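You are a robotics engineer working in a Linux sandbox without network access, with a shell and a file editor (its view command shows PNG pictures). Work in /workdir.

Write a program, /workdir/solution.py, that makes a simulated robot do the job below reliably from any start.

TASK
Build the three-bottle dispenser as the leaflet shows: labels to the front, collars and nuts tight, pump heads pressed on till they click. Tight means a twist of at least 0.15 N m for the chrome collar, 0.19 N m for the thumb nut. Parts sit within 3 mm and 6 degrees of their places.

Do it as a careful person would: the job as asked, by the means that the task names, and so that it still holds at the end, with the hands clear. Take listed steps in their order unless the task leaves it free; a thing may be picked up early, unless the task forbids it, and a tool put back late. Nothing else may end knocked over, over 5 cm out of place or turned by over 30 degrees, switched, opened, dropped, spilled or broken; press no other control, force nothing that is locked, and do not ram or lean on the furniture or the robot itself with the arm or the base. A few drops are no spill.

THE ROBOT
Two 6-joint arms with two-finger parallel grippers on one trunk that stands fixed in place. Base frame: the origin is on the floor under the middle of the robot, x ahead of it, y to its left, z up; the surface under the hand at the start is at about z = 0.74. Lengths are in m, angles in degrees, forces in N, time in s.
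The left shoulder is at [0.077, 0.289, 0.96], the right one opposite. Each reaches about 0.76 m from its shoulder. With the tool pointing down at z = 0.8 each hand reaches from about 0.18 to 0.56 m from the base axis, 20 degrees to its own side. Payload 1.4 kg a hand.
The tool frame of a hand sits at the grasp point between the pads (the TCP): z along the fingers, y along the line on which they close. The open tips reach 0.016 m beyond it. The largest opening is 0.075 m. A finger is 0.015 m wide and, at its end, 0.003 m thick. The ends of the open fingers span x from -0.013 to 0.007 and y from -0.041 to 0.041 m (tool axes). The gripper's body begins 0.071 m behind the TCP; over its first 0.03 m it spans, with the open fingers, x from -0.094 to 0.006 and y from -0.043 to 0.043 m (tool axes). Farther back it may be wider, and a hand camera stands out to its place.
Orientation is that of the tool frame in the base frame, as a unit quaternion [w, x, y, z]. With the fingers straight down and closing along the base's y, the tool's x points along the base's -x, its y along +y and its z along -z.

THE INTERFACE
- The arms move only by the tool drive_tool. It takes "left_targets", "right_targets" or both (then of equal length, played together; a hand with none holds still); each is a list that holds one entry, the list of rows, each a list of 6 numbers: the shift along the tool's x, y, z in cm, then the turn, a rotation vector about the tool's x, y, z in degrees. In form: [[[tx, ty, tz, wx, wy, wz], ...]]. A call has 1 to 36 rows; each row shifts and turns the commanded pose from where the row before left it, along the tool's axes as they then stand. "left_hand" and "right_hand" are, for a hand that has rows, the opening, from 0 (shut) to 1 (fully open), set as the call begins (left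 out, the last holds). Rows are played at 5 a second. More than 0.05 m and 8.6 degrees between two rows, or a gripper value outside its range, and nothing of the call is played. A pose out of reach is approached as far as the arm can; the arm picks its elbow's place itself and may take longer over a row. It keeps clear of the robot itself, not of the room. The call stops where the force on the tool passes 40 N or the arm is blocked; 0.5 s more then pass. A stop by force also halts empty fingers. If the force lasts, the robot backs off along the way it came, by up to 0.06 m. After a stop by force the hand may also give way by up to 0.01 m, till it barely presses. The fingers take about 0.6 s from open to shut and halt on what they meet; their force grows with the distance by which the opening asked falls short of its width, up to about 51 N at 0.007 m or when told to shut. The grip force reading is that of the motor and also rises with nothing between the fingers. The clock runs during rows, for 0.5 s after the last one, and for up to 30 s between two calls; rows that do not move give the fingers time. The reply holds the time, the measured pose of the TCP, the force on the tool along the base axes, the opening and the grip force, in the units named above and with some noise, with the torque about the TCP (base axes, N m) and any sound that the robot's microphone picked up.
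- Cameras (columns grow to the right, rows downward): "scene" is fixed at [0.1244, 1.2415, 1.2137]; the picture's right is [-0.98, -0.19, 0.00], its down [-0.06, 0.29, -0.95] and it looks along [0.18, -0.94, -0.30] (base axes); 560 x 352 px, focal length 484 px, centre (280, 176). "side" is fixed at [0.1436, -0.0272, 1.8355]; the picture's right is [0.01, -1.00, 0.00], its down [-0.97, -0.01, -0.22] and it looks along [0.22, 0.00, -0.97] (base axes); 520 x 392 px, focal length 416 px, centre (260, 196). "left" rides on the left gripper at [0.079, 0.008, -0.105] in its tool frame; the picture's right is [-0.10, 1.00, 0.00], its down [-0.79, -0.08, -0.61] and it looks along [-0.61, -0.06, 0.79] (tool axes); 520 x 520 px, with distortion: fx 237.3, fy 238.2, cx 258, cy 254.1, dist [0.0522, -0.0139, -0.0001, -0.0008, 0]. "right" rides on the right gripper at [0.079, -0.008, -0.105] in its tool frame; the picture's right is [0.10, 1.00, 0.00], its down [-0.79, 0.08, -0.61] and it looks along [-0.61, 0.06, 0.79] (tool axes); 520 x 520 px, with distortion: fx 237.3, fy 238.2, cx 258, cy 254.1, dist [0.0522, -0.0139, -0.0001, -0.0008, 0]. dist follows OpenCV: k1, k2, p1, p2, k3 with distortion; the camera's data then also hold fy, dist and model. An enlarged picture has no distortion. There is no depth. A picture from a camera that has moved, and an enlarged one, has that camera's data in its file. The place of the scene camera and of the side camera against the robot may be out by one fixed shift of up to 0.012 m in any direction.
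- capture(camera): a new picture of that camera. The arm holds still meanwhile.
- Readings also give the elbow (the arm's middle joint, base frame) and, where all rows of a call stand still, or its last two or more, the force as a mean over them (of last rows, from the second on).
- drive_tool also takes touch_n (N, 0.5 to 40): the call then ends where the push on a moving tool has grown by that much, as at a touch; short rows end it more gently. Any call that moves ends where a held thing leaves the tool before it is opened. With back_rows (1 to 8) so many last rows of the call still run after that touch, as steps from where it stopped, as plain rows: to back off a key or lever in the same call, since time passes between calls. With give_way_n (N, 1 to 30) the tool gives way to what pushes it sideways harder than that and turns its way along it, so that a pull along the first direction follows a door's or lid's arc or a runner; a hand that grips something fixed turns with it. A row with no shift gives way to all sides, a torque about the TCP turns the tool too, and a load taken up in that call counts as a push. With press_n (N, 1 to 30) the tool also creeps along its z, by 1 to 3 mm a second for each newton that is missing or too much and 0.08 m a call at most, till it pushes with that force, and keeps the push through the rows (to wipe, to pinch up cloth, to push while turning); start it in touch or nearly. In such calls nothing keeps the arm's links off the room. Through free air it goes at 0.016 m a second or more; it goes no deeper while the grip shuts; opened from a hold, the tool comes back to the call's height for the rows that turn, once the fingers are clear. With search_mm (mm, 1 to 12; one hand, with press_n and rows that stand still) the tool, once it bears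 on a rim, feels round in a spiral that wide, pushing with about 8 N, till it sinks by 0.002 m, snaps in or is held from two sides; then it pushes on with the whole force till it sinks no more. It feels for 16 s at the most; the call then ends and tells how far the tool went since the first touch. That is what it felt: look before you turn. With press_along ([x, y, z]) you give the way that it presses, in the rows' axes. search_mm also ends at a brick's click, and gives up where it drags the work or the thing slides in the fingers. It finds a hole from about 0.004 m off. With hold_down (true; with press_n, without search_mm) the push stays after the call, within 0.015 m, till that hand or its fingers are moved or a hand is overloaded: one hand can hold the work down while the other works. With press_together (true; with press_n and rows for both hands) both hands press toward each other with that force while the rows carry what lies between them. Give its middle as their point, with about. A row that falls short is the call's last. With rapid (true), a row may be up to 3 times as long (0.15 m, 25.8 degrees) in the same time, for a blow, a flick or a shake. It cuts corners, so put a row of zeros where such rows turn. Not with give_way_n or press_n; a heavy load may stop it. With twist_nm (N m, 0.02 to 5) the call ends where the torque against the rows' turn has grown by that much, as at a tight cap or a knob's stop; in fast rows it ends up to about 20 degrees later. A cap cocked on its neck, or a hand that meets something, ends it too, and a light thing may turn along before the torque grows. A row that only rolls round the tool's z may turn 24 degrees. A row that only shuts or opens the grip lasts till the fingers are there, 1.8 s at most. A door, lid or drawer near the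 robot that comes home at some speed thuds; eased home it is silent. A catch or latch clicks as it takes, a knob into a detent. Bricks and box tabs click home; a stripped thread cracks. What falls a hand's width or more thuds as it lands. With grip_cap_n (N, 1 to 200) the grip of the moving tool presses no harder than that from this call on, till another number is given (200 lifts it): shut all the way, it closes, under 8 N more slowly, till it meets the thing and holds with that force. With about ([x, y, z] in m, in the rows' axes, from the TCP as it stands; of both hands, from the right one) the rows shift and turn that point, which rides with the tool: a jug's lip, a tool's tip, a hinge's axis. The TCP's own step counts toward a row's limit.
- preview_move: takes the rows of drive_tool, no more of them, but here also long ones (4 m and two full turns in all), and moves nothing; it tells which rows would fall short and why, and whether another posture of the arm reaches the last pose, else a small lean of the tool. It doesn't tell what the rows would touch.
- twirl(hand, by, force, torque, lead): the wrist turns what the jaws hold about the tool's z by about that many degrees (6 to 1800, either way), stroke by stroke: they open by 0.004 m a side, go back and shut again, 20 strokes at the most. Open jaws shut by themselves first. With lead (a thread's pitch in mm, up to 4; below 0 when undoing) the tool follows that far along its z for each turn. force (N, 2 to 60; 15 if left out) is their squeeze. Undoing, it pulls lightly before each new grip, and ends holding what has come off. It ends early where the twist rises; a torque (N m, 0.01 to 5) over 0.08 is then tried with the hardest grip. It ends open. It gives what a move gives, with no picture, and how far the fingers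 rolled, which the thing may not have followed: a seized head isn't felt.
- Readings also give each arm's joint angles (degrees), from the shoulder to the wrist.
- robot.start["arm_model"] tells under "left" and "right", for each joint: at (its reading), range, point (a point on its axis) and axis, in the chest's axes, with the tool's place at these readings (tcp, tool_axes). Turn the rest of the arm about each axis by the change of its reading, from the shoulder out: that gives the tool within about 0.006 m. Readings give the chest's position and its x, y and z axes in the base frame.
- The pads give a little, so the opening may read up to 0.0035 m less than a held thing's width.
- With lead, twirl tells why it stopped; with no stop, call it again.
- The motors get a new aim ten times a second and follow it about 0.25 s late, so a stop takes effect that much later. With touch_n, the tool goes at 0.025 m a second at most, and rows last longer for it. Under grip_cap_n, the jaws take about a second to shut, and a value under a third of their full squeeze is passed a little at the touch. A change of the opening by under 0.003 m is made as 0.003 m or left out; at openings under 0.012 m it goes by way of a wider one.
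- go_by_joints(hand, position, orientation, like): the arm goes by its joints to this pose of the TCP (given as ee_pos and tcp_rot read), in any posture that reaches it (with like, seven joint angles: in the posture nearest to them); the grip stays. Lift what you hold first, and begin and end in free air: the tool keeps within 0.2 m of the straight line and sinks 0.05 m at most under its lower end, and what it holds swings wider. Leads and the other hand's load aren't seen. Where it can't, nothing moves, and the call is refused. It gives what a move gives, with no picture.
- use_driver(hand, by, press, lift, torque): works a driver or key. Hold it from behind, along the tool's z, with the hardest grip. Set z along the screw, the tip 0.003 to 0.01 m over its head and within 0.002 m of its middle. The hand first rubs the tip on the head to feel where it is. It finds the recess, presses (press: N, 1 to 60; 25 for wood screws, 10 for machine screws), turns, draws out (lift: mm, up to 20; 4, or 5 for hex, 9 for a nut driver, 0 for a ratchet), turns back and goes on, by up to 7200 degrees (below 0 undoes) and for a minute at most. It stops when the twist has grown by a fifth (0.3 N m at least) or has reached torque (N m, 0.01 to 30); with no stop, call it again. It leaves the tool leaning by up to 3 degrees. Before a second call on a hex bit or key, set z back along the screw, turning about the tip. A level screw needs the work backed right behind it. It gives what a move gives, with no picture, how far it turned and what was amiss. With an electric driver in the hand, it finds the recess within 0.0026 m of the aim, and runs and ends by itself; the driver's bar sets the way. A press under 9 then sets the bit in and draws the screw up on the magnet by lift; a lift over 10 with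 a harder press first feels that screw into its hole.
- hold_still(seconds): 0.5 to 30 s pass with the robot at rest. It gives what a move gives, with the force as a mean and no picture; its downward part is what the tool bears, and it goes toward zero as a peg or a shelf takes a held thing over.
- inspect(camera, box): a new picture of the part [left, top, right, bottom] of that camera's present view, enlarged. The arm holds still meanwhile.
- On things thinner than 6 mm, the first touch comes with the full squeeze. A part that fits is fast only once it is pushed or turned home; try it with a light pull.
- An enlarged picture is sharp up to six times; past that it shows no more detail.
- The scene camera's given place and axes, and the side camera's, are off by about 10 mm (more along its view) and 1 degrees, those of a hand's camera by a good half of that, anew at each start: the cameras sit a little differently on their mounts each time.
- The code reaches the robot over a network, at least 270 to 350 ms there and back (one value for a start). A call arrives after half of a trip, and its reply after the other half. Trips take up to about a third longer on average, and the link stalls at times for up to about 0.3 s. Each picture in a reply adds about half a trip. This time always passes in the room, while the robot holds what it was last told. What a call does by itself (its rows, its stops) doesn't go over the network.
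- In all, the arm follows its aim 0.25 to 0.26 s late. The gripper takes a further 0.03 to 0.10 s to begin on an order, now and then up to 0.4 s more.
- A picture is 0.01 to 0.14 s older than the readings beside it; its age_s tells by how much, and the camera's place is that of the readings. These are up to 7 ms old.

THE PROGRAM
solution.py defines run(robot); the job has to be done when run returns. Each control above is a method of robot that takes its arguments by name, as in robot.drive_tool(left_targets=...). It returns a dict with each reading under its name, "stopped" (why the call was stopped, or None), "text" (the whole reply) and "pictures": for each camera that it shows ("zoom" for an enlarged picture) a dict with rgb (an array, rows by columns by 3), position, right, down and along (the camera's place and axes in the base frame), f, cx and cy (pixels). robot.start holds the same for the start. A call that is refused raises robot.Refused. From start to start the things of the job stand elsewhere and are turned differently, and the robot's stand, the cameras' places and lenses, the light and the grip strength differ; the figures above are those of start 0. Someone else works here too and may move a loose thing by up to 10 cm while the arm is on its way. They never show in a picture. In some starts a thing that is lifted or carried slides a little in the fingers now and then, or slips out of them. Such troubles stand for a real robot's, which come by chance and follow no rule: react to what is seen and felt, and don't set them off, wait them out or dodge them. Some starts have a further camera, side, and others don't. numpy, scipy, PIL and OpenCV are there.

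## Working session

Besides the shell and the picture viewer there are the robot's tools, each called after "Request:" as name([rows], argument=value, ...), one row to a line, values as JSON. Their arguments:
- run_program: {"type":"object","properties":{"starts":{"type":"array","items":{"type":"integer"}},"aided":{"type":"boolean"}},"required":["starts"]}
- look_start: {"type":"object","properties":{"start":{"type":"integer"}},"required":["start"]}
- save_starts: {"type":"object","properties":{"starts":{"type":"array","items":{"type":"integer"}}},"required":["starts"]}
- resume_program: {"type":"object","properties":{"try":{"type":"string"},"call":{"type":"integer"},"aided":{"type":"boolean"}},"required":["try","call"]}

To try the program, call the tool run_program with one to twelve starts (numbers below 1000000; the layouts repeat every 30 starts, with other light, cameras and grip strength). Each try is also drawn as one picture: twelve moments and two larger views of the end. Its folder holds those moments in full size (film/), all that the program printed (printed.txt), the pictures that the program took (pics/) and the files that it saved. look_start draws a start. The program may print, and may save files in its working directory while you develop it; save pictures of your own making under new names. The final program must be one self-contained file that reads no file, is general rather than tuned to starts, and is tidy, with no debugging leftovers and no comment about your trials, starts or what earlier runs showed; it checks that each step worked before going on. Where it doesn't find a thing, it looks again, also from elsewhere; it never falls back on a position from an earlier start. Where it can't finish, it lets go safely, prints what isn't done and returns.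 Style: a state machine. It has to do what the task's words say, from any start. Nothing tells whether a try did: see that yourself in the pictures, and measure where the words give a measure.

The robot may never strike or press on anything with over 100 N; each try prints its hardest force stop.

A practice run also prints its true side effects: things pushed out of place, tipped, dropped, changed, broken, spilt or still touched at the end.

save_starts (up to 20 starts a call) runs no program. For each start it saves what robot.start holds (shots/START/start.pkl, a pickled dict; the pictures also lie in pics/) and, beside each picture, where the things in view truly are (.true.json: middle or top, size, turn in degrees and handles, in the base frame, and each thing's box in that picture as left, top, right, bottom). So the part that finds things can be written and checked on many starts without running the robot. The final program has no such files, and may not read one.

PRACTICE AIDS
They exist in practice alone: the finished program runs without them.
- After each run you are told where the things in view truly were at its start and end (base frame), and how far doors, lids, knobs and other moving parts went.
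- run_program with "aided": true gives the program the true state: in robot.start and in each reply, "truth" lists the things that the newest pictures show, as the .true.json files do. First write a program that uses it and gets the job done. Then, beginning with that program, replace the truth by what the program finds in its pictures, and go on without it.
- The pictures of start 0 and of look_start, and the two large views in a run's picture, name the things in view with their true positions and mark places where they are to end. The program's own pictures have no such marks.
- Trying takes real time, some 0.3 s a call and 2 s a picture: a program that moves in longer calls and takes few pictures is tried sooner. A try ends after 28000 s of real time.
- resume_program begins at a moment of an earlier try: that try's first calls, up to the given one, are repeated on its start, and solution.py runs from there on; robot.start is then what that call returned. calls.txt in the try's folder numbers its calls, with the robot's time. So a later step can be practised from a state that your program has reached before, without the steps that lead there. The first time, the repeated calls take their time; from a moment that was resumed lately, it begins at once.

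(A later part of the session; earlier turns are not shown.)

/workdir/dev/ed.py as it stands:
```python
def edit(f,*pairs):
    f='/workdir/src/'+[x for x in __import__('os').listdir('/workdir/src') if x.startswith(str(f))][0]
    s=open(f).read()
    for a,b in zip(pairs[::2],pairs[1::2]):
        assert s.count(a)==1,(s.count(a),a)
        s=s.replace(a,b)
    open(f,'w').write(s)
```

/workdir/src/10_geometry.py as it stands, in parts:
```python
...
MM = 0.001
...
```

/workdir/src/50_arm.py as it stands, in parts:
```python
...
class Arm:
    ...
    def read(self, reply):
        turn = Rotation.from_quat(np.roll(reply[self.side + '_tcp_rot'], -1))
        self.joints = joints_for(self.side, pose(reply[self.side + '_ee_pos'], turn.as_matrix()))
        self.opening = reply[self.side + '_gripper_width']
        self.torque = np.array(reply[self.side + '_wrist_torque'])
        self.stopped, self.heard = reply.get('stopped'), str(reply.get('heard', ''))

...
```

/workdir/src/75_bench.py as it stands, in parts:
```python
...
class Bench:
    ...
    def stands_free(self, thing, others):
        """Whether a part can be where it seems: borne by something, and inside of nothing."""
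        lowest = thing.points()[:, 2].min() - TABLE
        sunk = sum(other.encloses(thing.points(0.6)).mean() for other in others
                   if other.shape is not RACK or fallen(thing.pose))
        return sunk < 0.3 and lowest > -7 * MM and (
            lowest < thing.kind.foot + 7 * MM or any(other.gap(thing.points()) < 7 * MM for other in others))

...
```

```bash
cd /workdir && cat src/70_plan.py; cat dev/hook.py dev/exp_drop.py dev/exp_noscrew.py dev/exp_full.py; cat build.py; cat dev/t44.py
```

```text
# ------------------------------------------------------------------------------ planning

SWING = 8 * DEG             # a screwing hand turns this far in a row
STOPOVER = 1.0              # the cost of putting a part down on the way
HOPELESS = 100              # the cost of a collision


def clearance(kind, frame):
    """How far a part at this pose is lifted to come free."""
    return 0.02 if fallen(frame) else kind.draw


def effort(arm, kind, hold, frame, rise, things, steepest=47, sides=None):
    """For each lean and azimuth, how awkward it is to hold a part here and rise from here, with
    fingers that slant by so many degrees at the most."""
    marks = carry(frame, hold.spot + np.vstack([circle_points(0.016, z, count=6) for z in (0, 0.012)]))
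    near = [thing for thing in things if thing.shape is DECK or thing.shape is EASEL
            or distance(thing.pose, frame) < 0.35]
    bodies = [(thing.pose, thing.shape.solids) for thing in near]
    tools = grasps(kind, hold, frame)
    slant, skew = np.arccos(-tools[..., 2, 2].clip(-1, 1)), np.arcsin(np.abs(tools[..., 2, 1]).clip(0, 1))
    askew = 18 if kind is not PLATE else 3 if flat_on_table(kind, frame) else 12
    table = np.full(slant.shape, np.inf)
    sides = hold.sides if sides is None else sides
    for index in map(tuple, np.argwhere(sides & (slant < steepest * DEG) & (skew < askew * DEG))):
        tool = tools[index]
        cost = strain(arm.posture(tool))
        if cost < np.inf:
            unseen = hidden(carry(tool, EYE), marks, bodies).mean()
            table[index] = (cost + strain(arm.posture(lifted(tool, rise)))
                            + min(strain(arm.posture(lifted(tool, TABLE + 0.16 - tool[2, 3]))), 4) / 2
                            + (slant[index] / (45 * DEG)) ** 2 + 8 * (skew[index] / (askew * DEG)) ** 4
                            + sum(weight * crowding(carry(lifted(tool, height), hold.hand), near, 4 * MM)
                                  for weight, height in ((2, 0), (1, rise / 2), (1, rise + RISE)))
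                            + 8 * unseen ** 2 + arm.distrust(tool))
    return table


def picking_effort(arm, thing, hold, things):
    return effort(arm, thing.kind, hold, thing.pose, max(clearance(thing.kind, thing.pose), HOVER),
                  [other for other in things if other is not thing])


def placing_effort(arm, kind, seat, things):
    table = effort(arm, kind, kind.hold, seat, kind.drop + HOVER, things, 63 if kind is PUMP else 45)
    if kind in SCREWED:
        table = (table + np.roll(table, 2, 1) + np.roll(table, -2, 1)) / 2
    return table


class Plan:
    """One hand takes a part, by the best grasp in a table of efforts, to a goal: its seat on the
    stand or a stop on the way."""

    def __init__(self, arm, thing, hold, table, goal, seated):
        self.row, self.column = np.unravel_index(table.argmin(), table.shape)
        self.arm, self.thing, self.hold, self.cost = arm, thing, hold, table.min()
        self.goal, self.seated = goal, seated
        self.origin = thing.pose        # where the part was taken from
        self.in_place = False           # whether it sits on its seat already and need not be lifted
        self.sighted = False            # whether the stand was seen from over the goal
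        self.setbacks = self.catches = 0

    def grasp(self):
        return grasps(self.thing.kind, self.hold, self.thing.pose)[self.row, self.column]

    @property
    def drop(self):
        return self.thing.kind.drop if self.seated else clearance(self.thing.kind, self.goal)

    @property
    def slack(self):
        return self.thing.kind.slack if self.seated else 0.0


def plan_any_turn(arm, thing, hold, picking, placing, goal, seated):
    """The plan for a part that may arrive with any turn about its own axis."""
    plan = Plan(arm, thing, hold, picking + placing.min(1, keepdims=True), goal, seated)
    plan.goal = goal @ upright((0, 0, 0), AZIMUTHS[placing[plan.row].argmin()] - AZIMUTHS[plan.column])
    return plan


def free_spots(stand, arms, things, count=1):
    """Bare places on the table near the stand, handy for these arms."""
    ring = np.vstack([circle_points(radius, 0.012, count=12) for radius in (0.02, 0.05)])
    spots = [stand.pose @ pose((x, y, 0)) for x in np.arange(-0.15, 0.06, 0.025)
             for y in np.arange(-0.4, 0.41, 0.025)]

    def cost(spot):
        reach = np.array([distance(spot, pose(SHOULDERS[arm.side])) for arm in arms])
        return (np.mean(((reach - 0.35) / 0.12) ** 2) + np.exp((0.24 - spot[0, 3]) / 0.03)
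                + 3 * crowding(carry(spot, ring), things, 10 * MM))

    chosen = []
    for spot in sorted(spots, key=cost):
        if len(chosen) < count and all(distance(spot, other) > 0.08 for other in chosen):
            chosen.append(spot)
    return chosen


def plans_in_place(arms, thing, seat, things):
    """Ways to take hold again of a part that sits on its seat."""
    kind = thing.kind
    if not kind.keyed:
        thing.pose = pose(thing.pose[:3, 3], seat[:3, :3])
    plans = [Plan(arm, thing, kind.hold, placing_effort(arm, kind, thing.pose, things), seat, True)
             for arm in arms]
    for plan in plans:
        plan.in_place = True
    return plans


def plans_to_seat(arms, choice, seat, stand, things):
    """Ways to bring one of these like parts to the seat, or to a stop from where it is easier."""
    kind, hold = choice[0].kind, choice[0].kind.hold
    others = [thing for thing in things if thing not in choice]
    placing = {arm: placing_effort(arm, kind, seat, others) for arm in arms}
    picking = {(arm, thing): picking_effort(arm, thing, hold, things) for arm in arms for thing in choice}
    plans = [Plan(arm, thing, hold, table + placing[arm], seat, True) if kind.keyed
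             else plan_any_turn(arm, thing, hold, table, placing[arm], seat, True)
             for (arm, thing), table in picking.items()]
    (first, thing), table = min(picking.items(), key=lambda item: item[1].min())
    second = min(arms, key=lambda arm: placing[arm].min())
    least = table.min() + placing[second].min() + STOPOVER
    if kind is PLATE:
        plans += plans_to_cradle(arms, thing, placing, others)
    elif kind is not PUMP and least < min(plan.cost for plan in plans):
        spot, = free_spots(stand, (first, second), things)
        others = [other for other in things if other is not thing]
        there = {arm: effort(arm, kind, hold, spot, kind.draw, others, sides=True)
                 for arm in {first, second}}
        ending = placing[second] if kind.keyed else placing[second].min(1, keepdims=True)
        for shift, turn in enumerate(AZIMUTHS):
            plan = Plan(first, thing, hold, table + np.roll(there[first], -shift, 1),
                        spot @ upright((0, 0, 0), turn), False)
            plan.cost += STOPOVER + (np.roll(there[second], -shift, 1) + ending).min()
            plans.append(plan)
    return plans


def plans_to_cradle(arms, plate, placing, things):
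    """Ways to take the plate between two of its holes and lay it on the near side of its cradle."""
    plans = []
    for cradle in [thing for thing in things if thing.shape is CRADLE]:
        for turn in (0, np.pi):
            spot = pose((-0.02, 0, 0)) @ cradle.pose @ upright((0, 0, 0), turn)
            onward = min((effort(arm, PLATE, PLATE.hold, spot, HOVER, things) + placing[arm]).min()
                         for arm in arms)
            for arm, hold in itertools.product(arms, PLATE.holds[1:]):
                table = picking_effort(arm, plate, hold, things) + effort(arm, PLATE, hold, spot, HOVER, things)
                plans.append(Plan(arm, plate, hold, table + STOPOVER + onward, spot, False))
    return plans


def plans_to_right(arm, thing, seat, stand, things):
    """Ways to stand up a part that fell over, or at first only to lay it down so that this gets
    easier. A pump cannot stand, so it goes straight to its seat."""
    kind, others = thing.kind, [other for other in things if other is not thing]
    holds, spins = (kind.holds[1:], (90, -90)) if kind is HEAD else (kind.holds, [0])
    sides = None if kind in (HEAD, PLATE) else np.abs(np.sin(AZIMUTHS)) < 0.1
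    picking = {hold: picking_effort(arm, thing, hold, things) for hold in holds}
    if min(table.min() for table in picking.values()) >= HOPELESS:
        return []
    spots = [spot @ upright((0, 0, 0), yaw) for spot in free_spots(stand, [arm], others, 2)
             for yaw in AZIMUTHS[::2]]

    def goals(tips, steepest):
        frames = [spot @ kind.resting(tip, spin) for spot in spots for tip in tips for spin in spins]
        return [(frame, {hold: effort(arm, kind, hold, frame, 0.02, others, steepest, sides=sides)
                         for hold in holds}) for frame in frames]

    def plans(goal, tables):
        return [Plan(arm, thing, hold, picking[hold] + table, goal, False) if kind is HEAD
                else plan_any_turn(arm, thing, hold, picking[hold], table, goal, goal is seat)
                for hold, table in tables.items()]

    if kind is PUMP:
        standing = [(seat, {kind.hold: placing_effort(arm, kind, seat, others)})]
    else:
        standing = goals([0] if kind is BOTTLE else [12, 24], 63)
    ending = {hold: np.min([tables[hold].min(1) for _, tables in standing], 0) for hold in standing[0][1]}
    found = [plan for goal in standing for plan in plans(*goal)]
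    for goal, tables in goals((83, 104) if kind is PUMP else (90, 100), 47):
        onward = min((tables[hold].min(1) + costs).min() for hold, costs in ending.items())
        for plan in plans(goal, tables):
            plan.cost += 3 * STOPOVER + min(onward, HOPELESS / 2)
            found.append(plan)
    return found


def sweep(arm, hold, seat, azimuth, pitch, things):
    """How far the hand can swing round a screwed part, either way from this azimuth."""
    def free(angle):
        tool = pose(seat[:3, 3]) @ hold.tool(angle, pitch)
        return (max(strain(arm.posture(lifted(tool, rise))) for rise in (0, 0.012)) < 0.9
                and crowding(carry(tool, hold.hand), things, 4 * MM) < 0.6)

    ends = []
    for way in (1, -1):
        count = next((count for count in range(3, 12)
                      if not free(azimuth + way * (count + 1) * SWING)), 12)
        ends.append(azimuth + way * count * SWING)
    return ends

# ============================== DEV HOOK ==============================
import pickle,io,os,sys,time,traceback,json
np.set_printoptions(precision=1,suppress=True,linewidth=200)
exec(open('/workdir/dev/truth.py').read())
U6=np.r_[[MM]*3,[DEG]*3]
class Dev: n=0;pic=0;t=0;truth=[];builder=None;last=None;logf=None;tag='';quiet=False
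def log(*a):
    if Dev.logf is None: Dev.logf=open('dev.log','w')
    print(*a,file=Dev.logf,flush=True)
class Spy:
    def __init__(s,robot): s.r=robot;s.start=robot.start;s.Refused=robot.Refused;s.note(robot.start)
    def note(s,r):
        Dev.t=r.get('time',Dev.t)
        if 'truth' in r: Dev.truth=r['truth']
    def __getattr__(s,name):
        def call(**kw):
            r=getattr(s.r,name)(**kw);Dev.n+=1;s.note(r)
            if 'left_ee_pos' in r:
                Dev.last=r
                h=kw.get('hand') or ('left' if 'left_targets' in kw else 'right')
                rows=np.array(kw.get(h+'_targets',[[[0]*6]])[0])
                extra=' '.join('%s=%.3g'%(k.split('_')[0] if 'hand' not in k else 'open',v) for k,v in kw.items() if 'targets' not in k and isinstance(v,(int,float)))
                new={k:v for k,v in r.items() if k not in('stopped','time','text','pictures','truth','chest position','chest axes') and not k.startswith(('left','right','stopped'))}
                odd=[l for l in r['text'].split('\n') if l.split(':')[0] not in r and l.strip()]
                log(' #%d %.0fs %s n%d'%(Dev.n,Dev.t,h[0],len(rows)),rows[:,:3].sum(0)*10,extra,'F',np.array(r.get(h+'_mean force',r[h+'_force'])),'T',r[h+'_wrist_torque'],'w%.1f f%.0f'%(r[h+'_gripper_width']*1e3,r[h+'_finger_force']),(r['stopped'] or '').split(';')[0].replace(' (%s hand)'%h,'')[8:],new or '',' / '.join(odd)[:300])
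            return r
        return call
def shape_name(sh):
    for k in KMAP.values():
        if k.shape is sh: return k.name
    return next(k for k,v in globals().items() if v is sh)
def overlay(v,fits=(),sc=1):
    im=cv2.resize(v.rgb,None,fx=sc,fy=sc,interpolation=cv2.INTER_CUBIC)
    for f in fits:
        if f.quality>0:
            for u,m in zip(v.project(carry(f.pose,f.local)),f.matched):
                if abs(u).max()<5000: cv2.circle(im,tuple(np.round(((u+.5)*sc-.5)*16).astype(int)),14,(0,255,255) if m else (255,0,0),-1,cv2.LINE_AA,4)
    return im
_view=View.__init__
def _v(s,p): _view(s,p);s.n=Dev.n;s.fits=[]
View.__init__=_v
_look=Arm.look
def _l(s,*a,**k):
    v=_look(s,*a,**k);os.makedirs('v',exist_ok=True);cv2.imwrite('v/%04d.png'%v.n,v.rgb[...,::-1]);dumpview(v);return v
Arm.look=_l
def dumpview(v):
    pickle.dump(dict(pose=v.pose,focal=v.focal,centre=v.centre,dist=v.dist,tool=v.hand[0][0] if v.hand else None,opening=np.linalg.norm(v.hand[1][0][:3,3]-v.hand[2][0][:3,3]) if v.hand else 0,truth=Dev.truth,state=Dev.tag,
        fits=[dict(shape=shape_name(f.shape),guess=f.guess,spread=f.spread,pivot=f.pivot,pose=f.pose,quality=f.quality,others=[(T,next((shape_name(t.shape) for t in Dev.builder.things() if t.shape.solids is s),None)) for T,s in f.others]) for f in v.fits]),open('v/%04d.pkl'%v.n,'wb'))
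def versus_truth(name,T):
    c=[(np.linalg.norm(true_pose(t)[:3,3]-T[:3,3]),i) for i,t in enumerate(Dev.truth) if (kind_of(t['name']) or Dev).__dict__.get('name')==name]
    if not c or min(c)[0]>.03: return ''
    t=Dev.truth[min(c)[1]];P=true_pose(t)
    return 'vs truth %s yaw %.0f (tilt %s)'%((T[:3,3]-P[:3,3])/MM,wrap(yaw_of(T)-yaw_of(P))/DEG if name in('bottle','head','plate') else 0,t['tilt'])
_fit=Fit.__init__
def _f(s,view,*a,**k):
    _fit(s,view,*a,**k)
    if Dev.quiet: return
    if sys._getframe(1).f_code.co_name=='fit_after':
        Dev.slides+=1
        if Dev.slides==1: Dev.best=s.quality
        elif s.quality<Dev.best+.07: return
        else: Dev.best=s.quality-.07+1e-3;log('  slide:')
    view.fits.append(s);name=shape_name(s.shape);st=Dev.builder.stand
    log('  v%d %s q%.2f n%d sh%.2f d'%(view.n,name,s.quality,s.count,s.share),getattr(s,'twist',np.zeros(6))/U6,'at',carry(inverse(st.pose),s.pose[:3,3])/MM if st else '','tilt%.1f yaw%.1f'%(tilt_of(s.pose)/DEG,yaw_of(s.pose)/DEG),versus_truth(name,s.pose))
    os.makedirs('v',exist_ok=True);cv2.imwrite('v/%04d.jpg'%view.n,overlay(view,view.fits)[...,::-1]);dumpview(view)
Fit.__init__=_f
_tips=Calibration.learn_fingertips
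def _t(s,v,o):
    ok=_tips(s,v,o);log('  tips',ok,carry(inverse(step(s.values[s.MOUNT]))@inverse(s.mount),FINGERTIP)/MM);return ok
Calibration.learn_fingertips=_t
class P(pickle.Pickler):
    def persistent_id(s,o):
        if isinstance(o,Spy): return 'robot'
        if isinstance(o,Shape): return 'shape:'+shape_name(o)
        if isinstance(o,View): return 'view:'+('left' if o is Dev.builder.arms[0].lens else 'right' if o is Dev.builder.arms[1].lens else '')
        if isinstance(o,Hold): return next('hold:%s.%d'%(k.name.upper(),k.holds.index(o)) for k in KINDS if o in k.holds)
        if isinstance(o,Kind): return 'g:'+o.name.upper()
        if isinstance(o,type) and globals().get(o.__name__) is o and o.__module__==Builder.__module__: return 'g:'+o.__name__
def restore(f,robot,n):
    st=pickle.load(open(os.path.dirname(f)+'/start.pkl','rb'))
    class Un(pickle.Unpickler):
        def persistent_load(s,i):
            if i=='robot':return robot
            k,v=i.split(':')
            if k=='view':return View(st[v]) if v else None
            if k=='hold':return globals()[v.split('.')[0]].holds[int(v.split('.')[1])]
            if k=='shape':return globals()[v] if v.isupper() else globals()[v.upper()].shape
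            return globals()[v]
    return Un(open(f,'rb')).load(),st
_spot=spot_parts
def spot_parts(scan,*a):
    Dev.quiet=True
    try: r=_spot(scan,*a)
    finally: Dev.quiet=False
    if r: log('  v%d found'%scan.view.n,[(t.kind.name,t.colour or '',round(t.merit),(t.pose[:2,3]/MM).round().tolist(),round(tilt_of(t.pose)/DEG)) for t in r])
    return r
_check=Bench.check_load
def _c(s,*a):
    Dev.slides=0
    return _check(s,*a)
Bench.check_load=_c
_print=print
def print(*a,**k):
    if 'file' in k or 'calls' in a: _print(*a,**k)
    if 'file' not in k: log('!!',*a)
def run(robot):
    robot=Spy(robot);os.makedirs('s',exist_ok=True)
    if RESUME:
        b,st=restore('/workdir/runs/%s/s/%04d.pkl'%RESUME,robot,RESUME[1]);Dev.n=RESUME[1]
    else: b=Builder(robot);st={h:robot.start['pictures'][h] for h in SHOULDERS}
    pickle.dump(st,open('s/start.pkl','wb'));Dev.builder=b;t0=time.time()
    try:
        while b.state:
            with open('s/%04d.pkl'%Dev.n,'wb') as f:P(f).dump(b)
            j=b.job;Dev.tag=str(b.state)
            log('== %s @%d %.0fs real%.0f'%(b.state,Dev.n,Dev.t,time.time()-t0),*((j.kind.name,round(j.along*1e3)) if j else ()),*(('%s pitch/roll %s az%.0f'%(b.plan.arm.side,b.plan.hold.leans[b.plan.row]/DEG,AZIMUTHS[b.plan.column]/DEG),'seat' if b.plan.seated else 'STOPOVER','cost%.1f'%b.plan.cost) if b.state=='approach' else ()))
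            if experiment(b): break
            b.advance()
    except Exception: log(traceback.format_exc());print(traceback.format_exc()[-600:])
    print('calls',Dev.n,'time',Dev.t,'real %.0f'%(time.time()-t0))
# deliberate practice drops: DROPS maps (kind name, along) -> (share of the way, extra tilt in degrees)
def experiment(b): return Dev.t>4000 or (b.state=='choose' and not any((j.kind.name,round(j.along*1e3)) in DROPS for j in b.open_jobs()) and b.job)
_bring=Builder.bring;dropped=set()
def x_bring(s):
    key=(s.job.kind.name,round(s.job.along*1e3))
    if key in DROPS and s.job.tries==1 and key not in dropped:
        dropped.add(key);share,tilt=DROPS[key];arm=s.arm
        way=route(arm,lifted(s.aim(s.plan.drop+.006),RISE),hand_points(arm.opening),carry(s.held,s.load.kind.points),s.things(s.load))
        arm.follow(way[:int(len(way)*share)])
        if tilt:
            c=[arm.tool@step(np.array([0,0,0,0,t*DEG,0])) for t in(tilt,-tilt)]
            arm.move(lifted(min(c,key=lambda T:min(strain(arm.posture(T)),50)+crowding(carry(lifted(T,.03),OPEN_HAND),s.things(s.load),4*MM)),.03*(s.load.kind is not BOTTLE)))
        arm.grip(.07);arm.grip(0);s.follow_load();log('!! DROP at',(carry(inverse(s.stand.pose),s.load.pose[:3,3])/MM).round())
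        raise Trouble('dropped')
    return _bring(s)
Builder.bring=x_bring
def x_give_up(s):
    log('!! GAVE UP',s.job);s.troubles=0;s.load=s.plan=None
    s.furniture+=[t for t in s.loose if fallen(t.pose)];s.loose=[t for t in s.loose if not fallen(t.pose)]
    s.jobs=[j for j in s.jobs if j is not s.job and not(j.along==s.job.along and j.thing is None and j.kind in(PUMP,COLLAR,HEAD) and s.job.kind in(BOTTLE,PUMP))]
    return 'choose'
Builder.give_up=x_give_up
def experiment(b): return Dev.t>3000
Builder.unhand=lambda s:'release'
Builder.click=lambda s:'release'
def x_done(s,thing):
    if thing in s.loose: s.loose.remove(thing)
    s.built.append(thing);s.job.thing=thing;thing.pose=lifted(s.seat(s.job),thing.kind.slack);return 'choose'
_verify=Builder.verify
def x_verify(s):
    if s.plan.seated and s.plan.slack: s.sight_stand();return x_done(s,s.plan.thing)
    return _verify(s)
Builder.verify=x_verify
def experiment(b): return Dev.t>4500
import glob,sys
src='\n\n\n'.join(open(f).read().strip('\n') for f in sorted(glob.glob('/workdir/src/*.py')))+'\n'
if sys.argv[1:2]!=['final']:
    r=(sys.argv[1],int(sys.argv[2])) if len(sys.argv)>2 else None
    src+='RESUME=%r\n'%(r,)+open('/workdir/dev/hook.py').read()+open('/workdir/dev/exp.py').read()
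compile(src,'solution.py','exec');open('/workdir/solution.py','w').write(src);print(len(src.split('\n')),'lines')
exec(open('/workdir/dev/t22.py').read().split("if __name__")[0])
run,s=sys.argv[1],int(sys.argv[2]);b=load_state(run,s);kind=b.job.kind
for n in map(int,sys.argv[3:]):
    v=load_view(run,n);e=v.pose[:3,3];d=v.pose[:3,:3]@v.rays([v.size/2])[0];c=e+d*(TABLE-e[2])/d[2];t0=time.time()
    print(n,[(round(t.merit),(carry(t.pose,kind.middle)/MM).round().tolist(),round(tilt_of(t.pose)/DEG)) for t in apart(b.strays(Scan(v,c,.2,1.5*MM),kind))],'%.1fs'%(time.time()-t0))
```

```bash
cd /workdir && cat dev/ed.py; cat dev/t22.py | head -40; cat dev/t45.py; cat dev/sum.py; python3 - <<'E'
exec(open('/workdir/dev/ed.py').read())
edit(75,"lowest > -7 * MM","lowest > -15 * MM")
E
python3 dev/t44.py 027_start17 160 163 171 187 189 191 207 209 242
```

```text
def edit(f,*pairs):
    f='/workdir/src/'+[x for x in __import__('os').listdir('/workdir/src') if x.startswith(str(f))][0]
    s=open(f).read()
    for a,b in zip(pairs[::2],pairs[1::2]):
        assert s.count(a)==1,(s.count(a),a)
        s=s.replace(a,b)
    open(f,'w').write(s)
exec(open('/workdir/dev/lib.py').read())
import time
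src=open('/workdir/dev/hook.py').read()
def load_state(run,n):
    st=pickle.load(open('/workdir/runs/%s/s/start.pkl'%run,'rb'))
    class Un(pickle.Unpickler):
        def persistent_load(s,i):
            if i=='robot':return None
            k,v=i.split(':')
            if k=='view':return View(st[v]) if v else None
            if k=='hold':return globals()[v.split('.')[0]].holds[int(v.split('.')[1])]
            if k=='shape':return globals()[v] if v.isupper() else globals()[v.upper()].shape
            return globals()[v]
    return Un(open('/workdir/runs/%s/s/%04d.pkl'%(run,n),'rb')).load()
def states(run,name):
    return [int(l.split()[2][1:]) for l in open('/workdir/runs/%s/dev.log'%run) if l.startswith('== '+name+' ')]
if __name__=='__main__':
  for run in sys.argv[1:]:
    for n in states(run,'bring')[:15]:
        b=load_state(run,n)
        if b.state!='bring': continue
        b.follow_load();t0=time.time();arm=b.arm
        down=max(0,b.load.pose[2,3]-b.plan.origin[2,3]-b.load.kind.draw);arm.aim=arm.posture(lifted(arm.tool,-down))
        try: p=route(arm,lifted(b.aim(b.plan.drop+.006),RISE),hand_points(arm.opening),carry(b.held,b.load.kind.points),b.things(b.load))
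        except Trouble as e: print(run,n,b.load.kind.name,e);continue
        P=np.array([(arm.calibration.tool(j)@b.held)[:3,3] for j in p])
        print(n,b.load.kind.name,'%.1fs'%(time.time()-t0),' '.join('%d'%z for z in (P[:,2]-TABLE)/MM),'gap %.0f'%(min(t.gap(carry(arm.calibration.tool(j),np.vstack([hand_points(arm.opening),carry(b.held,b.load.kind.points)]))) for j in p for t in b.things(b.load))/MM))
exec(open('/workdir/dev/t22.py').read().split("if __name__")[0])
b=load_state('027_start17',160);kind=PUMP
for n in (163,171,189,207,229):
    v=load_view('027_start17',n);scan=Scan(v,np.array([.513,-.2,TABLE]),.03,1.5*MM)
    for frames,spread in as_dropped(kind,.003)[:1]:
        for g in scan.find(kind.shape,frames,3):
            f=Fit(v,kind.shape,g,spread,b.bodies(),carry(g,kind.middle));f2=Fit(v,kind.shape,g,spread*[1,1,.3,.3,.3,1],b.bodies(),carry(g,kind.middle))
            print(n,carry(g,kind.middle)*1e3,np.round(colour_at(v,carry(g,kind.skin))[1:],2),'q%.2f sh%.2f n%d'%(f.quality,f.share,f.count),carry(f.pose,kind.middle)*1e3,b.stands_free(part(kind,f.pose),b.things(b.unseen,b.easel)),'q%.2f'%f2.quality)
import sys,re
for run in sys.argv[1:]:
    L=open('/workdir/runs/%s/dev.log'%run).read().split('\n');out=[];cur=None;state=''
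    for l in L:
        if l.startswith('=='):
            w=l.split();state=w[1]
            if state=='approach': cur=[' '.join(w[2:3]+w[5:7]+[w[7][0]])+' '+''.join(w[9:11]).split('.')[0][1:]+(' STOP' if 'STOPOVER' in l else '')];out.append(cur)
            elif state in('tighten',) and cur: cur.append('T')
            elif state=='screw' and cur: cur.append('.')
            elif state=='verify' and cur: cur.append(' V')
            elif state in('align','insert','click') and cur: cur.append(' '+state[0])
        elif l.startswith('!!') and 'calls' not in l: cur=None;out.append(['   '+l[:140]])
        elif cur and l.startswith(' #'):
            if state=='align': cur.append('+')
            if state in('insert','click'): cur.append('S' if 'search=' in l else '*' if 'snap' in l else 'p')
            if state=='tighten': cur.append("'")
        elif cur and l.startswith('  v'):
            w=l.split()
            if w[2].startswith('q') and float(w[2][1:])<=.6: cur.append('(%s?%s)'%(w[1][:2],w[2][2:]))
            elif state=='verify' and w[1]!='STAND': cur.append(' '+re.search(r'd \[(.*?)\]',l).group(1).replace('  ',' ').strip().replace(' ',','))
    print('##',run);print('\n'.join(''.join(c) for c in out))
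163 [(52, [517.0, -201.0, 745.0], 78)] 2.3s
171 [(73, [391.0, -18.0, 808.0], 98), (60, [393.0, 3.0, 779.0], 82)] 5.5s
187 [(85, [516.0, -201.0, 748.0], 80)] 2.0s
189 [(52, [517.0, -200.0, 744.0], 79)] 1.7s
191 [(69, [395.0, -40.0, 809.0], 78)] 5.0s
207 [(55, [517.0, -201.0, 744.0], 78)] 1.8s
209 [(70, [395.0, -38.0, 809.0], 72)] 5.9s
242 [(54, [401.0, -61.0, 807.0], 82), (51, [396.0, -1.0, 777.0], 83)] 5.6s
```

```bash
cd /workdir && cp dev/exp_full.py dev/exp.py && python3 build.py
```

```text
2184 lines
```

Request:
run_program(starts=[3,15,17,2], aided=true)

```text
start 3: the program ran to its end; ended at 1940 s after 775 calls; force stops 0; side effects: none; picture: runs/028_start3/film.png
truly, at the start (base frame, m): square shampoo bottle middle [0.306, 0.316, 0.789], turned -56.0 degrees; white pump middle [0.55, -0.252, 0.795], turned -90.0 degrees; square body wash bottle middle [0.326, 0.492, 0.789], turned 81.0 degrees; white pump middle [0.55, -0.3, 0.795], turned -90.0 degrees; square hand soap bottle middle [0.336, 0.111, 0.789], turned -121.0 degrees; white pump middle [0.55, -0.348, 0.795], turned -90.0 degrees; locking plate middle [0.53, 0.3, 0.754], turned -90.0 degrees; chrome collar middle [0.497, -0.172, 0.747], turned -88.0 degrees; pump head middle [0.288, -0.22, 0.75], turned -110.0 degrees; chrome collar middle [0.429, -0.194, 0.747], turned -99.0 degrees; pump head middle [0.389, -0.284, 0.75], turned -90.0 degrees; chrome collar middle [0.378, -0.375, 0.747], turned -105.0 degrees; pump head middle [0.317, -0.302, 0.75], turned -48.0 degrees; thumb nut middle [0.298, -0.141, 0.747], turned -35.0 degrees; thumb nut middle [0.301, -0.383, 0.747], turned -41.0 degrees; dispenser stand middle [0.42, 0.0, 0.795], turned -90.0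 degrees
truly, at the end (base frame, m): square shampoo bottle middle [0.421, 0.063, 0.795], turned -90.0 degrees; white pump middle [0.421, 0.063, 0.825], turned -16.0 degrees; square body wash bottle middle [0.421, 0.0, 0.795], turned -91.0 degrees; white pump middle [0.42, -0.061, 0.825], turned -142.0 degrees; square hand soap bottle middle [0.42, -0.061, 0.795], turned -92.0 degrees; white pump middle [0.421, 0.0, 0.825], turned -71.0 degrees; locking plate middle [0.42, 0.0, 0.834], turned -91.0 degrees; chrome collar middle [0.421, 0.063, 0.842], turned -91.0 degrees; pump head middle [0.411, -0.061, 0.874], turned -90.0 degrees; chrome collar middle [0.421, 0.0, 0.842], turned -61.0 degrees; pump head middle [0.411, 0.063, 0.877], turned -91.0 degrees; chrome collar middle [0.42, -0.061, 0.842], turned -46.0 degrees; pump head middle [0.412, 0.0, 0.874], turned -91.0 degrees; thumb nut middle [0.42, 0.116, 0.843], turned -64.0 degrees; thumb nut middle [0.42, -0.116, 0.843], turned 68.0 degrees
calls 775 time 1939.5 real 2823

start 15: the program ran to its end; ended at 2136 s after 853 calls; force stops 0; side effects: none; picture: runs/028_start15/film.png
truly, at the start (base frame, m): square shampoo bottle middle [0.554, 0.22, 0.789], turned -61.0 degrees; white pump middle [0.65, -0.302, 0.795], turned -90.0 degrees; square body wash bottle middle [0.529, 0.325, 0.789], turned 165.0 degrees; white pump middle [0.65, -0.35, 0.795], turned -90.0 degrees; square hand soap bottle middle [0.387, 0.101, 0.789], turned -153.0 degrees; white pump middle [0.65, -0.398, 0.795], turned -90.0 degrees; locking plate middle [0.63, 0.25, 0.754], turned -90.0 degrees; chrome collar middle [0.544, -0.252, 0.747], turned 17.0 degrees; pump head middle [0.459,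 -0.226, 0.75], turned -147.0 degrees; chrome collar middle [0.484, -0.308, 0.747], turned -100.0 degrees; pump head middle [0.45, -0.357, 0.75], turned -97.0 degrees; chrome collar middle [0.563, -0.344, 0.747], turned -93.0 degrees; pump head middle [0.448, -0.464, 0.75], turned -37.0 degrees; thumb nut middle [0.384, -0.323, 0.747], turned -94.0 degrees; thumb nut middle [0.353, -0.273, 0.747], turned -99.0 degrees
truly, at the end (base frame, m): square shampoo bottle middle [0.52, 0.013, 0.795], turned -90.0 degrees; white pump middle [0.521, 0.014, 0.825], turned -59.0 degrees; square body wash bottle middle [0.52, -0.05, 0.795], turned -90.0 degrees; white pump middle [0.521, -0.111, 0.825], turned -80.0 degrees; square hand soap bottle middle [0.52, -0.111, 0.795], turned -90.0 degrees; white pump middle [0.521, -0.049, 0.825], turned -99.0 degrees; locking plate middle [0.519, -0.049, 0.834], turned -90.0 degrees; chrome collar middle [0.52, -0.05, 0.842], turned 31.0 degrees; pump head middle [0.512, -0.049, 0.874], turned -90.0 degrees; chrome collar middle [0.52, -0.111, 0.842], turned -150.0 degrees; pump head middle [0.511, 0.014, 0.874], turned -90.0 degrees; chrome collar middle [0.52, 0.013, 0.842], turned -53.0 degrees; pump head middle [0.511, -0.111, 0.874], turned -90.0 degrees; thumb nut middle [0.52, -0.165, 0.843], turned -44.0 degrees; thumb nut middle [0.519, 0.067, 0.843], turned -19.0 degrees
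calls 853 time 2136.1 real 3182

start 17: the program ran to its end; ended at 1720 s after 660 calls; force stops 0; side effects: none; picture: runs/028_start17/film.png
truly, at the start (base frame, m): square shampoo bottle middle [0.277, 0.336, 0.789], turned -62.0 degrees; white pump middle [0.55, -0.202, 0.795], turned -90.0 degrees; square body wash bottle middle [0.33, 0.435, 0.789], turned -85.0 degrees; white pump middle [0.55, -0.25, 0.795], turned -90.0 degrees; square hand soap bottle middle [0.374, 0.258, 0.789], turned -90.0 degrees; white pump middle [0.55, -0.298, 0.795], turned -90.0 degrees; locking plate middle [0.531, 0.354, 0.754], turned -90.0 degrees; chrome collar middle [0.419, -0.183, 0.747], turned -97.0 degrees; pump head middle [0.321, -0.085, 0.75], turned -91.0 degrees; chrome collar middle [0.434, -0.129, 0.747], turned 29.0 degrees; pump head middle [0.344, -0.146, 0.75], turned -95.0 degrees; chrome collar middle [0.486, -0.202, 0.747], turned -74.0 degrees; pump head middle [0.369, -0.269, 0.75], turned -20.0 degrees; thumb nut middle [0.305, -0.202, 0.747], turned -119.0 degrees; thumb nut middle [0.316, -0.299, 0.747], turned -81.0 degrees; dispenser stand middle [0.42, 0.05, 0.795], turned -90.0 degrees
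truly, at the end (base frame, m): square shampoo bottle middle [0.42, 0.113, 0.795], turned -90.0 degrees; white pump middle [0.422, 0.051, 0.825], turned -102.0 degrees; square body wash bottle middle [0.421, 0.051, 0.795], turned -91.0 degrees; white pump middle [0.422, -0.012, 0.825], turned -107.0 degrees; square hand soap bottle middle [0.421, -0.012, 0.795], turned -90.0 degrees; white pump middle [0.421, 0.112, 0.825], turned -109.0 degrees; locking plate middle [0.421, 0.05, 0.834], turned -90.0 degrees; chrome collar middle [0.421, 0.051, 0.842], turned -52.0 degrees; pump head middle [0.412, -0.012, 0.874], turned -91.0 degrees; chrome collar middle [0.42, 0.113, 0.842], turned -91.0 degrees; pump head middle [0.411, 0.112, 0.874], turned -90.0 degrees; chrome collar middle [0.421, -0.012, 0.842], turned -39.0 degrees; pump head middle [0.412, 0.051, 0.874], turned -90.0 degrees; thumb nut middle [0.421, 0.166, 0.843], turned -130.0 degrees; thumb nut middle [0.421, -0.066, 0.843], turned -72.0 degrees
calls 660 time 1719.4 real 2557

start 2: the program ran to its end; ended at 3419 s after 1018 calls; force stops 0; side effects: none; picture: runs/028_start2/film.png
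truly, at the start (base frame, m): square shampoo bottle middle [0.543, 0.327, 0.789], turned -37.0 degrees; white pump middle [0.65, -0.202, 0.795], turned -90.0 degrees; square body wash bottle middle [0.533, 0.407, 0.789], turned 22.0 degrees; white pump middle [0.65, -0.25, 0.795], turned -90.0 degrees; square hand soap bottle middle [0.556, 0.236, 0.789], turned -55.0 degrees; white pump middle [0.65, -0.298, 0.795], turned -90.0 degrees; locking plate middle [0.63, 0.35, 0.754], turned -90.0 degrees; chrome collar middle [0.534, -0.186, 0.747], turned -35.0 degrees; pump head middle [0.376, -0.049, 0.75], turned -92.0 degrees; chrome collar middle [0.454, -0.281, 0.747], turned -60.0 degrees; pump head middle [0.43, -0.157, 0.75], turned -127.0 degrees; chrome collar middle [0.575, -0.281, 0.747], turned -106.0 degrees; pump head middle [0.477, -0.345, 0.75], turned -71.0 degrees; thumb nut middle [0.38, -0.245, 0.747], turned -122.0 degrees; thumb nut middle [0.384, -0.302, 0.747], turned 48.0 degrees
truly, at the end (base frame, m): square shampoo bottle middle [0.52, 0.112, 0.795], turned -89.0 degrees; white pump middle [0.521, 0.051, 0.825], turned -38.0 degrees; square body wash bottle middle [0.521, 0.051, 0.795], turned -91.0 degrees; white pump middle [0.521, -0.012, 0.825], turned -76.0 degrees; square hand soap bottle middle [0.52, -0.012, 0.795], turned -89.0 degrees; white pump middle [0.521, 0.112, 0.825], turned -81.0 degrees; locking plate middle [0.521, 0.051, 0.834], turned -90.0 degrees; chrome collar middle [0.52, -0.012, 0.842], turned -20.0 degrees; pump head middle [0.459, 0.074, 0.751], turned 144.0 degrees; chrome collar middle [0.52, 0.112, 0.842], turned 4.0 degrees; pump head middle [0.512, 0.112, 0.875], turned -90.0 degrees; chrome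 collar middle [0.521, 0.051, 0.842], turned -83.0 degrees; pump head middle [0.512, 0.052, 0.874], turned -91.0 degrees; thumb nut middle [0.521, 0.166, 0.843], turned -112.0 degrees; thumb nut middle [0.52, -0.066, 0.843], turned 83.0 degrees
calls 1018 time 3419.3 real 4170
```

```bash
cd /workdir; python3 dev/sum.py 028_start3 028_start15 028_start17 028_start2 | uniq -c | cut -c5-170
```

```text
  1 ## 028_start3
  1 @71 bottle 62 l 8 a++++ ip V -0.9,1.1,0.1,0.2,-0.1,-0.1
  1 @101 bottle 0 l 16 a++++ ippSppp a++++ ip V -0.2,0.9,-0.5,-0.1,0.1,-1.4
  1 @152 bottle -62 r 16 a++++ ip V -0.5,-1.8,-0.2,-0.5,-0.1,0.3
  1 @180 pump 62 r 23 a+++ ip V 0.4,1.4,-0.1,0.,,0.,,0.
  1 @205 pump 0 r 23 a ip V 1.1,0.8,-0.1,-0.,,0.1,0.
  1 @221 pump -62 r 23 a++++ ip V 0.4,0.2,-0.,,0.,-0.1,0.
  1 @247 collar 62 r 23 a++ ip........T''''' V 1.1,-2.3,0.7,0.3,0.1,0.
  1 @298 collar 0 r 16 a+ ip.......T'''' V -0.4,-0.6,0.8,0.1,0.1,0.
  1 @343 collar -62 r 8 a+ ip.......T''''' V 0.2,0.7,1.2,0.1,0.,0.
  1 @391 plate 0 l 10 a++++ ipp V(ST?.52) -0.6,-1.1,-1.,-0.3,-0.1,-0.3 0.5,-0.2,-0.6,-0.3,-0.6,-0.5
  1 @418 nut 116 l 16 a++ ip............................T'''''''' V 0.1,0.6,0.7,-0.1,-0.1,0.
  1 @532 nut -116 r 8 a++++ ippSppp a++ ip.............................T'''''' V -0.1,-0.5,0.1,0.1,-0.1,0.
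  1 @669 head 62 r 23 a+ ip cpp V(ST?.59) 0.4,0.2,2.6,0.8,-1.8,-0.1 -0.1,0.3,2.9,0.5,-1.2,0.6 0.2,0.8,2.,,0.9,-2.1,0.4
  1 @698 head 0 r 16 a++ ip cpp V 0.3,0.3,3.5,0.5,-0.5,-0.2 0.2,0.6,3.5,0.4,-0.4,-0.2 -0.1,2.3,4.1,0.7,-0.7,-0.1
  1    !! verify: the head does not sit right
  1 @734 head 0 l 16 ip c*p V 1.1,-0.4,0.4,0.3,-0.9,-1.
  1 @750 head -62 r 8 a+ ip c*p V -0.1,0.,-0.1,0.1,-0.2,0.
  1    !! The dispenser is built.
  1 ## 028_start15
  1 @71 bottle 62 l 30 a+++ ip V -0.6,0.6,-0.4,-0.3,-0.2,-0.2
  1 @98 bottle 0 l 16 STOP a+ ip V -0.1,-0.3,0.3,-0.1,-0.4,0.1
  1 @115 bottle 0 r 23 a+++ ip V 0.6,0.4,-0.5,0.2,-0.2,-0.2
  1 @145 bottle -62 r 23 a++ ip V 0.4,-0.3,-0.1,0.4,-0.2,-0.9
  1 @169 pump 62 r 36 a+ ip V 1.6,0.5,0.1,0.2,0.2,0.
  1 @189 pump 0 r 36 a++++ ip V 2.2,0.2,0.2,0.2,0.,0.
  1 @215 pump -62 r 36 a++++ ip V 0.9,0.2,-0.1,0.,-0.1,0.
  1 @242 collar 62 r 30(co?.07)
  1    !! approach: the collar is not where it was
  1 @290 collar 62 r 30 a+ ippSp............T'''' V -0.4,-1.4,0.6,0.3,-0.1,0.
  1 @355 collar 0 r 23 a+++ ippSp..........T'''' V -1.8,-1.,,0.1,0.3,0.2,0.
  1 @419 collar -62 r 23 a+ ip.......T'''''' V 0.,-0.5,0.1,0.3,-0.2,0.
  1 @466 plate 0 l 30 STOP a+ ip V 1.4,0.6,1.6,0.1,-0.5,-0.3
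  1 @486 plate 0 l 30 a+++ ip V(ST?.00) 0.2,-0.8,-0.7,-0.,,0.,-0. -2.3,1.1,2.2,0.4,-1.2,0.6
  1 @511 nut 116 r 36 a++ ip...............................
  1    !! screw: the fingers came off the nut
  1 @627 nut 116 l 23 ip.....T'''''''''' V -0.5,0.2,0.2,0.,-0.1,0.
  1 @664 nut -116 r 16 a++++ ip.T'''''''''''''''''.............
  1    !! screw: the fingers came off the nut
  1 @752 nut -116 r 16 ip..T''' V 0.2,-0.1,-0.6,-0.,-0.,,0.
  1 @772 head 62 r 30 a++ ip c*p V 1.,,1.4,0.2,0.8,-1.4,0.4
  1 @797 head 0 r 23 a++++ ip c*p V 1.3,0.2,-0.4,0.7,-1.3,-0.1
  1 @827 head -62 r 23 a++ ip c*p V 1.6,0.5,0.3,-0.4,-1.8,-0.3
  1    !! The dispenser is built.
  1 ## 028_start17
  1 @73 bottle 62 l 8 a++ ip V -1.1,1.2,0.,,0.2,-0.1,0.2
  1 @97 bottle 0 l 16 a+ ip V 0.5,-0.6,-0.3,-0.2,-0.2,-0.4
  1 @119 bottle -62 l 16 a+++ ip V 0.3,-0.3,-0.6,-0.6,-0.1,-0.3
  1 @144 pump 62 r 30 a++ ip V 1.2,0.7,0.7,0.,0.1,0.
  1 @168 pump 0 r 23 a+ ip V 0.9,0.7,-0.2,0.,,0.1,0.
  1 @187 pump -62 r 23 a ip V 1.2,0.7,-0.3,0.1,0.,,0.
  1 @203 collar 62 r 30 a+ ippSp...........T''' V -0.2,-1.3,0.4,0.3,0.1,0. -0.4,-1.9,1.1,0.2,-0.2,0.
  1 @266 collar 0 r 23 a++ ip.......T'''' V -0.7,-0.7,0.6,0.3,0.2,0.
  1 @313 collar -62 r 30 a+ ip........T''' V -0.2,-0.8,0.9,0.1,0.2,0.
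  1 @362 plate 0 l 10 a++ ipp V -0.6,-0.6,-0.2,-0.4,-0.1,-0.2 -0.4,0.3,-0.4,-0.3,-0.5,-0.4
  1 @386 nut 116 l 30 a+ ip....................T''''' V -0.3,0.,,0.1,-0.,,0.1,0.
  1 @470 nut -116 r 8 a+ ip.............................T''''''' V 0.2,-0.5,0.2,-0.,,0.1,0.
  1 @584 head 62 l 23 a++ ip c*p V 0.9,-0.,,0.4,-0.2,-1.6,-0.5
  1 @610 head 0 r 23 a++ ip c*p V 0.6,0.5,0.2,0.3,-1.7,0.1
  1 @636 head -62 r -20 a(pu?.00)+(pu?.00) ip c*p V 0.9,-0.9,-0.3,-0.,-0.4,-0.7
  1    !! The dispenser is built.
  1 ## 028_start2
  1 @71 bottle 62 l 23 a+ ip V -0.6,-0.1,-0.4,-0.2,-0.3,-0.2
  1 @92 bottle 0 l 30 a++++ ip V -0.3,0.2,-0.5,-0.4,-0.1,-0.3
  1 @121 bottle -62 l 30 a++++ ip V -0.5,0.2,-0.2,-0.4,-0.2,-0.2
  1 @148 pump 62 r 42 a++++ ip V 0.7,0.8,0.4,0.1,0.1,0.
  1 @176 pump 0 r 36 a+++ ip V 1.,,1.3,-0.5,0.1,0.,,0.
  1 @202 pump -62 r 36 a++ ip V 1.4,0.5,-0.3,0.1,0.1,0.
  1 @225 collar 62 r 16 STOP
  1    !! bring: the right hand met something
  1 @247 collar 62 l 23 a+++ ip........T'''' V -0.2,-1.2,0.8,0.2,-0.2,0.
  1 @301 collar 0 r 36 a++++ ip............T''''''' V 0.4,-1.3,0.8,0.1,-0.1,0.
  1 @371 collar -62 r 30 a+ ip..........T''''' V -0.1,-0.3,-0.,,0.2,0.,,0.
  1 @425 plate 0 l 30 STOP
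  1    !! bring: the left hand met something
  1 @449 plate 0 l 20 a++ ippp V(ST?.00) 1.3,0.5,-0.2,-0.3,0.,-0.1 0.9,0.8,0.1,-0.1,-0.1,-0.2
  1 @476 nut 116 l 42
  1    !! bring: the left hand met something
  1 @498 nut 116 l 36 a+ ip.........................T''' V -0.1,-0.2,0.1,0.,,0.1,0.
  1 @597 nut -116 r 23
  1    !! bring: the right hand met something
  1 @619 nut -116 r 23 a++ ip.....................
  1    !! screw: the fingers came off the nut
  1 @705 nut -116 r 36 ip....T''' V 0.1,-0.9,0.3,0.1,0.,,0.
  1 @732 head 62 l 23
  1    !! bring: the left hand met something
  1    !! choose: there is no way to bring the head at 62 mm
  1 @969 head 62 l 36 a+ ip c*p V 1.3,-0.,,0.4,0.1,2.1,-0.5 1.6,0.1,-0.3,0.2,1.8,-0.1
  1 @994 head 0 r 36 a+ ip c*p V 1.6,1.8,-0.1,-0.1,-1.4,-0.9
  1    !! Not done: head at -62 mm
```

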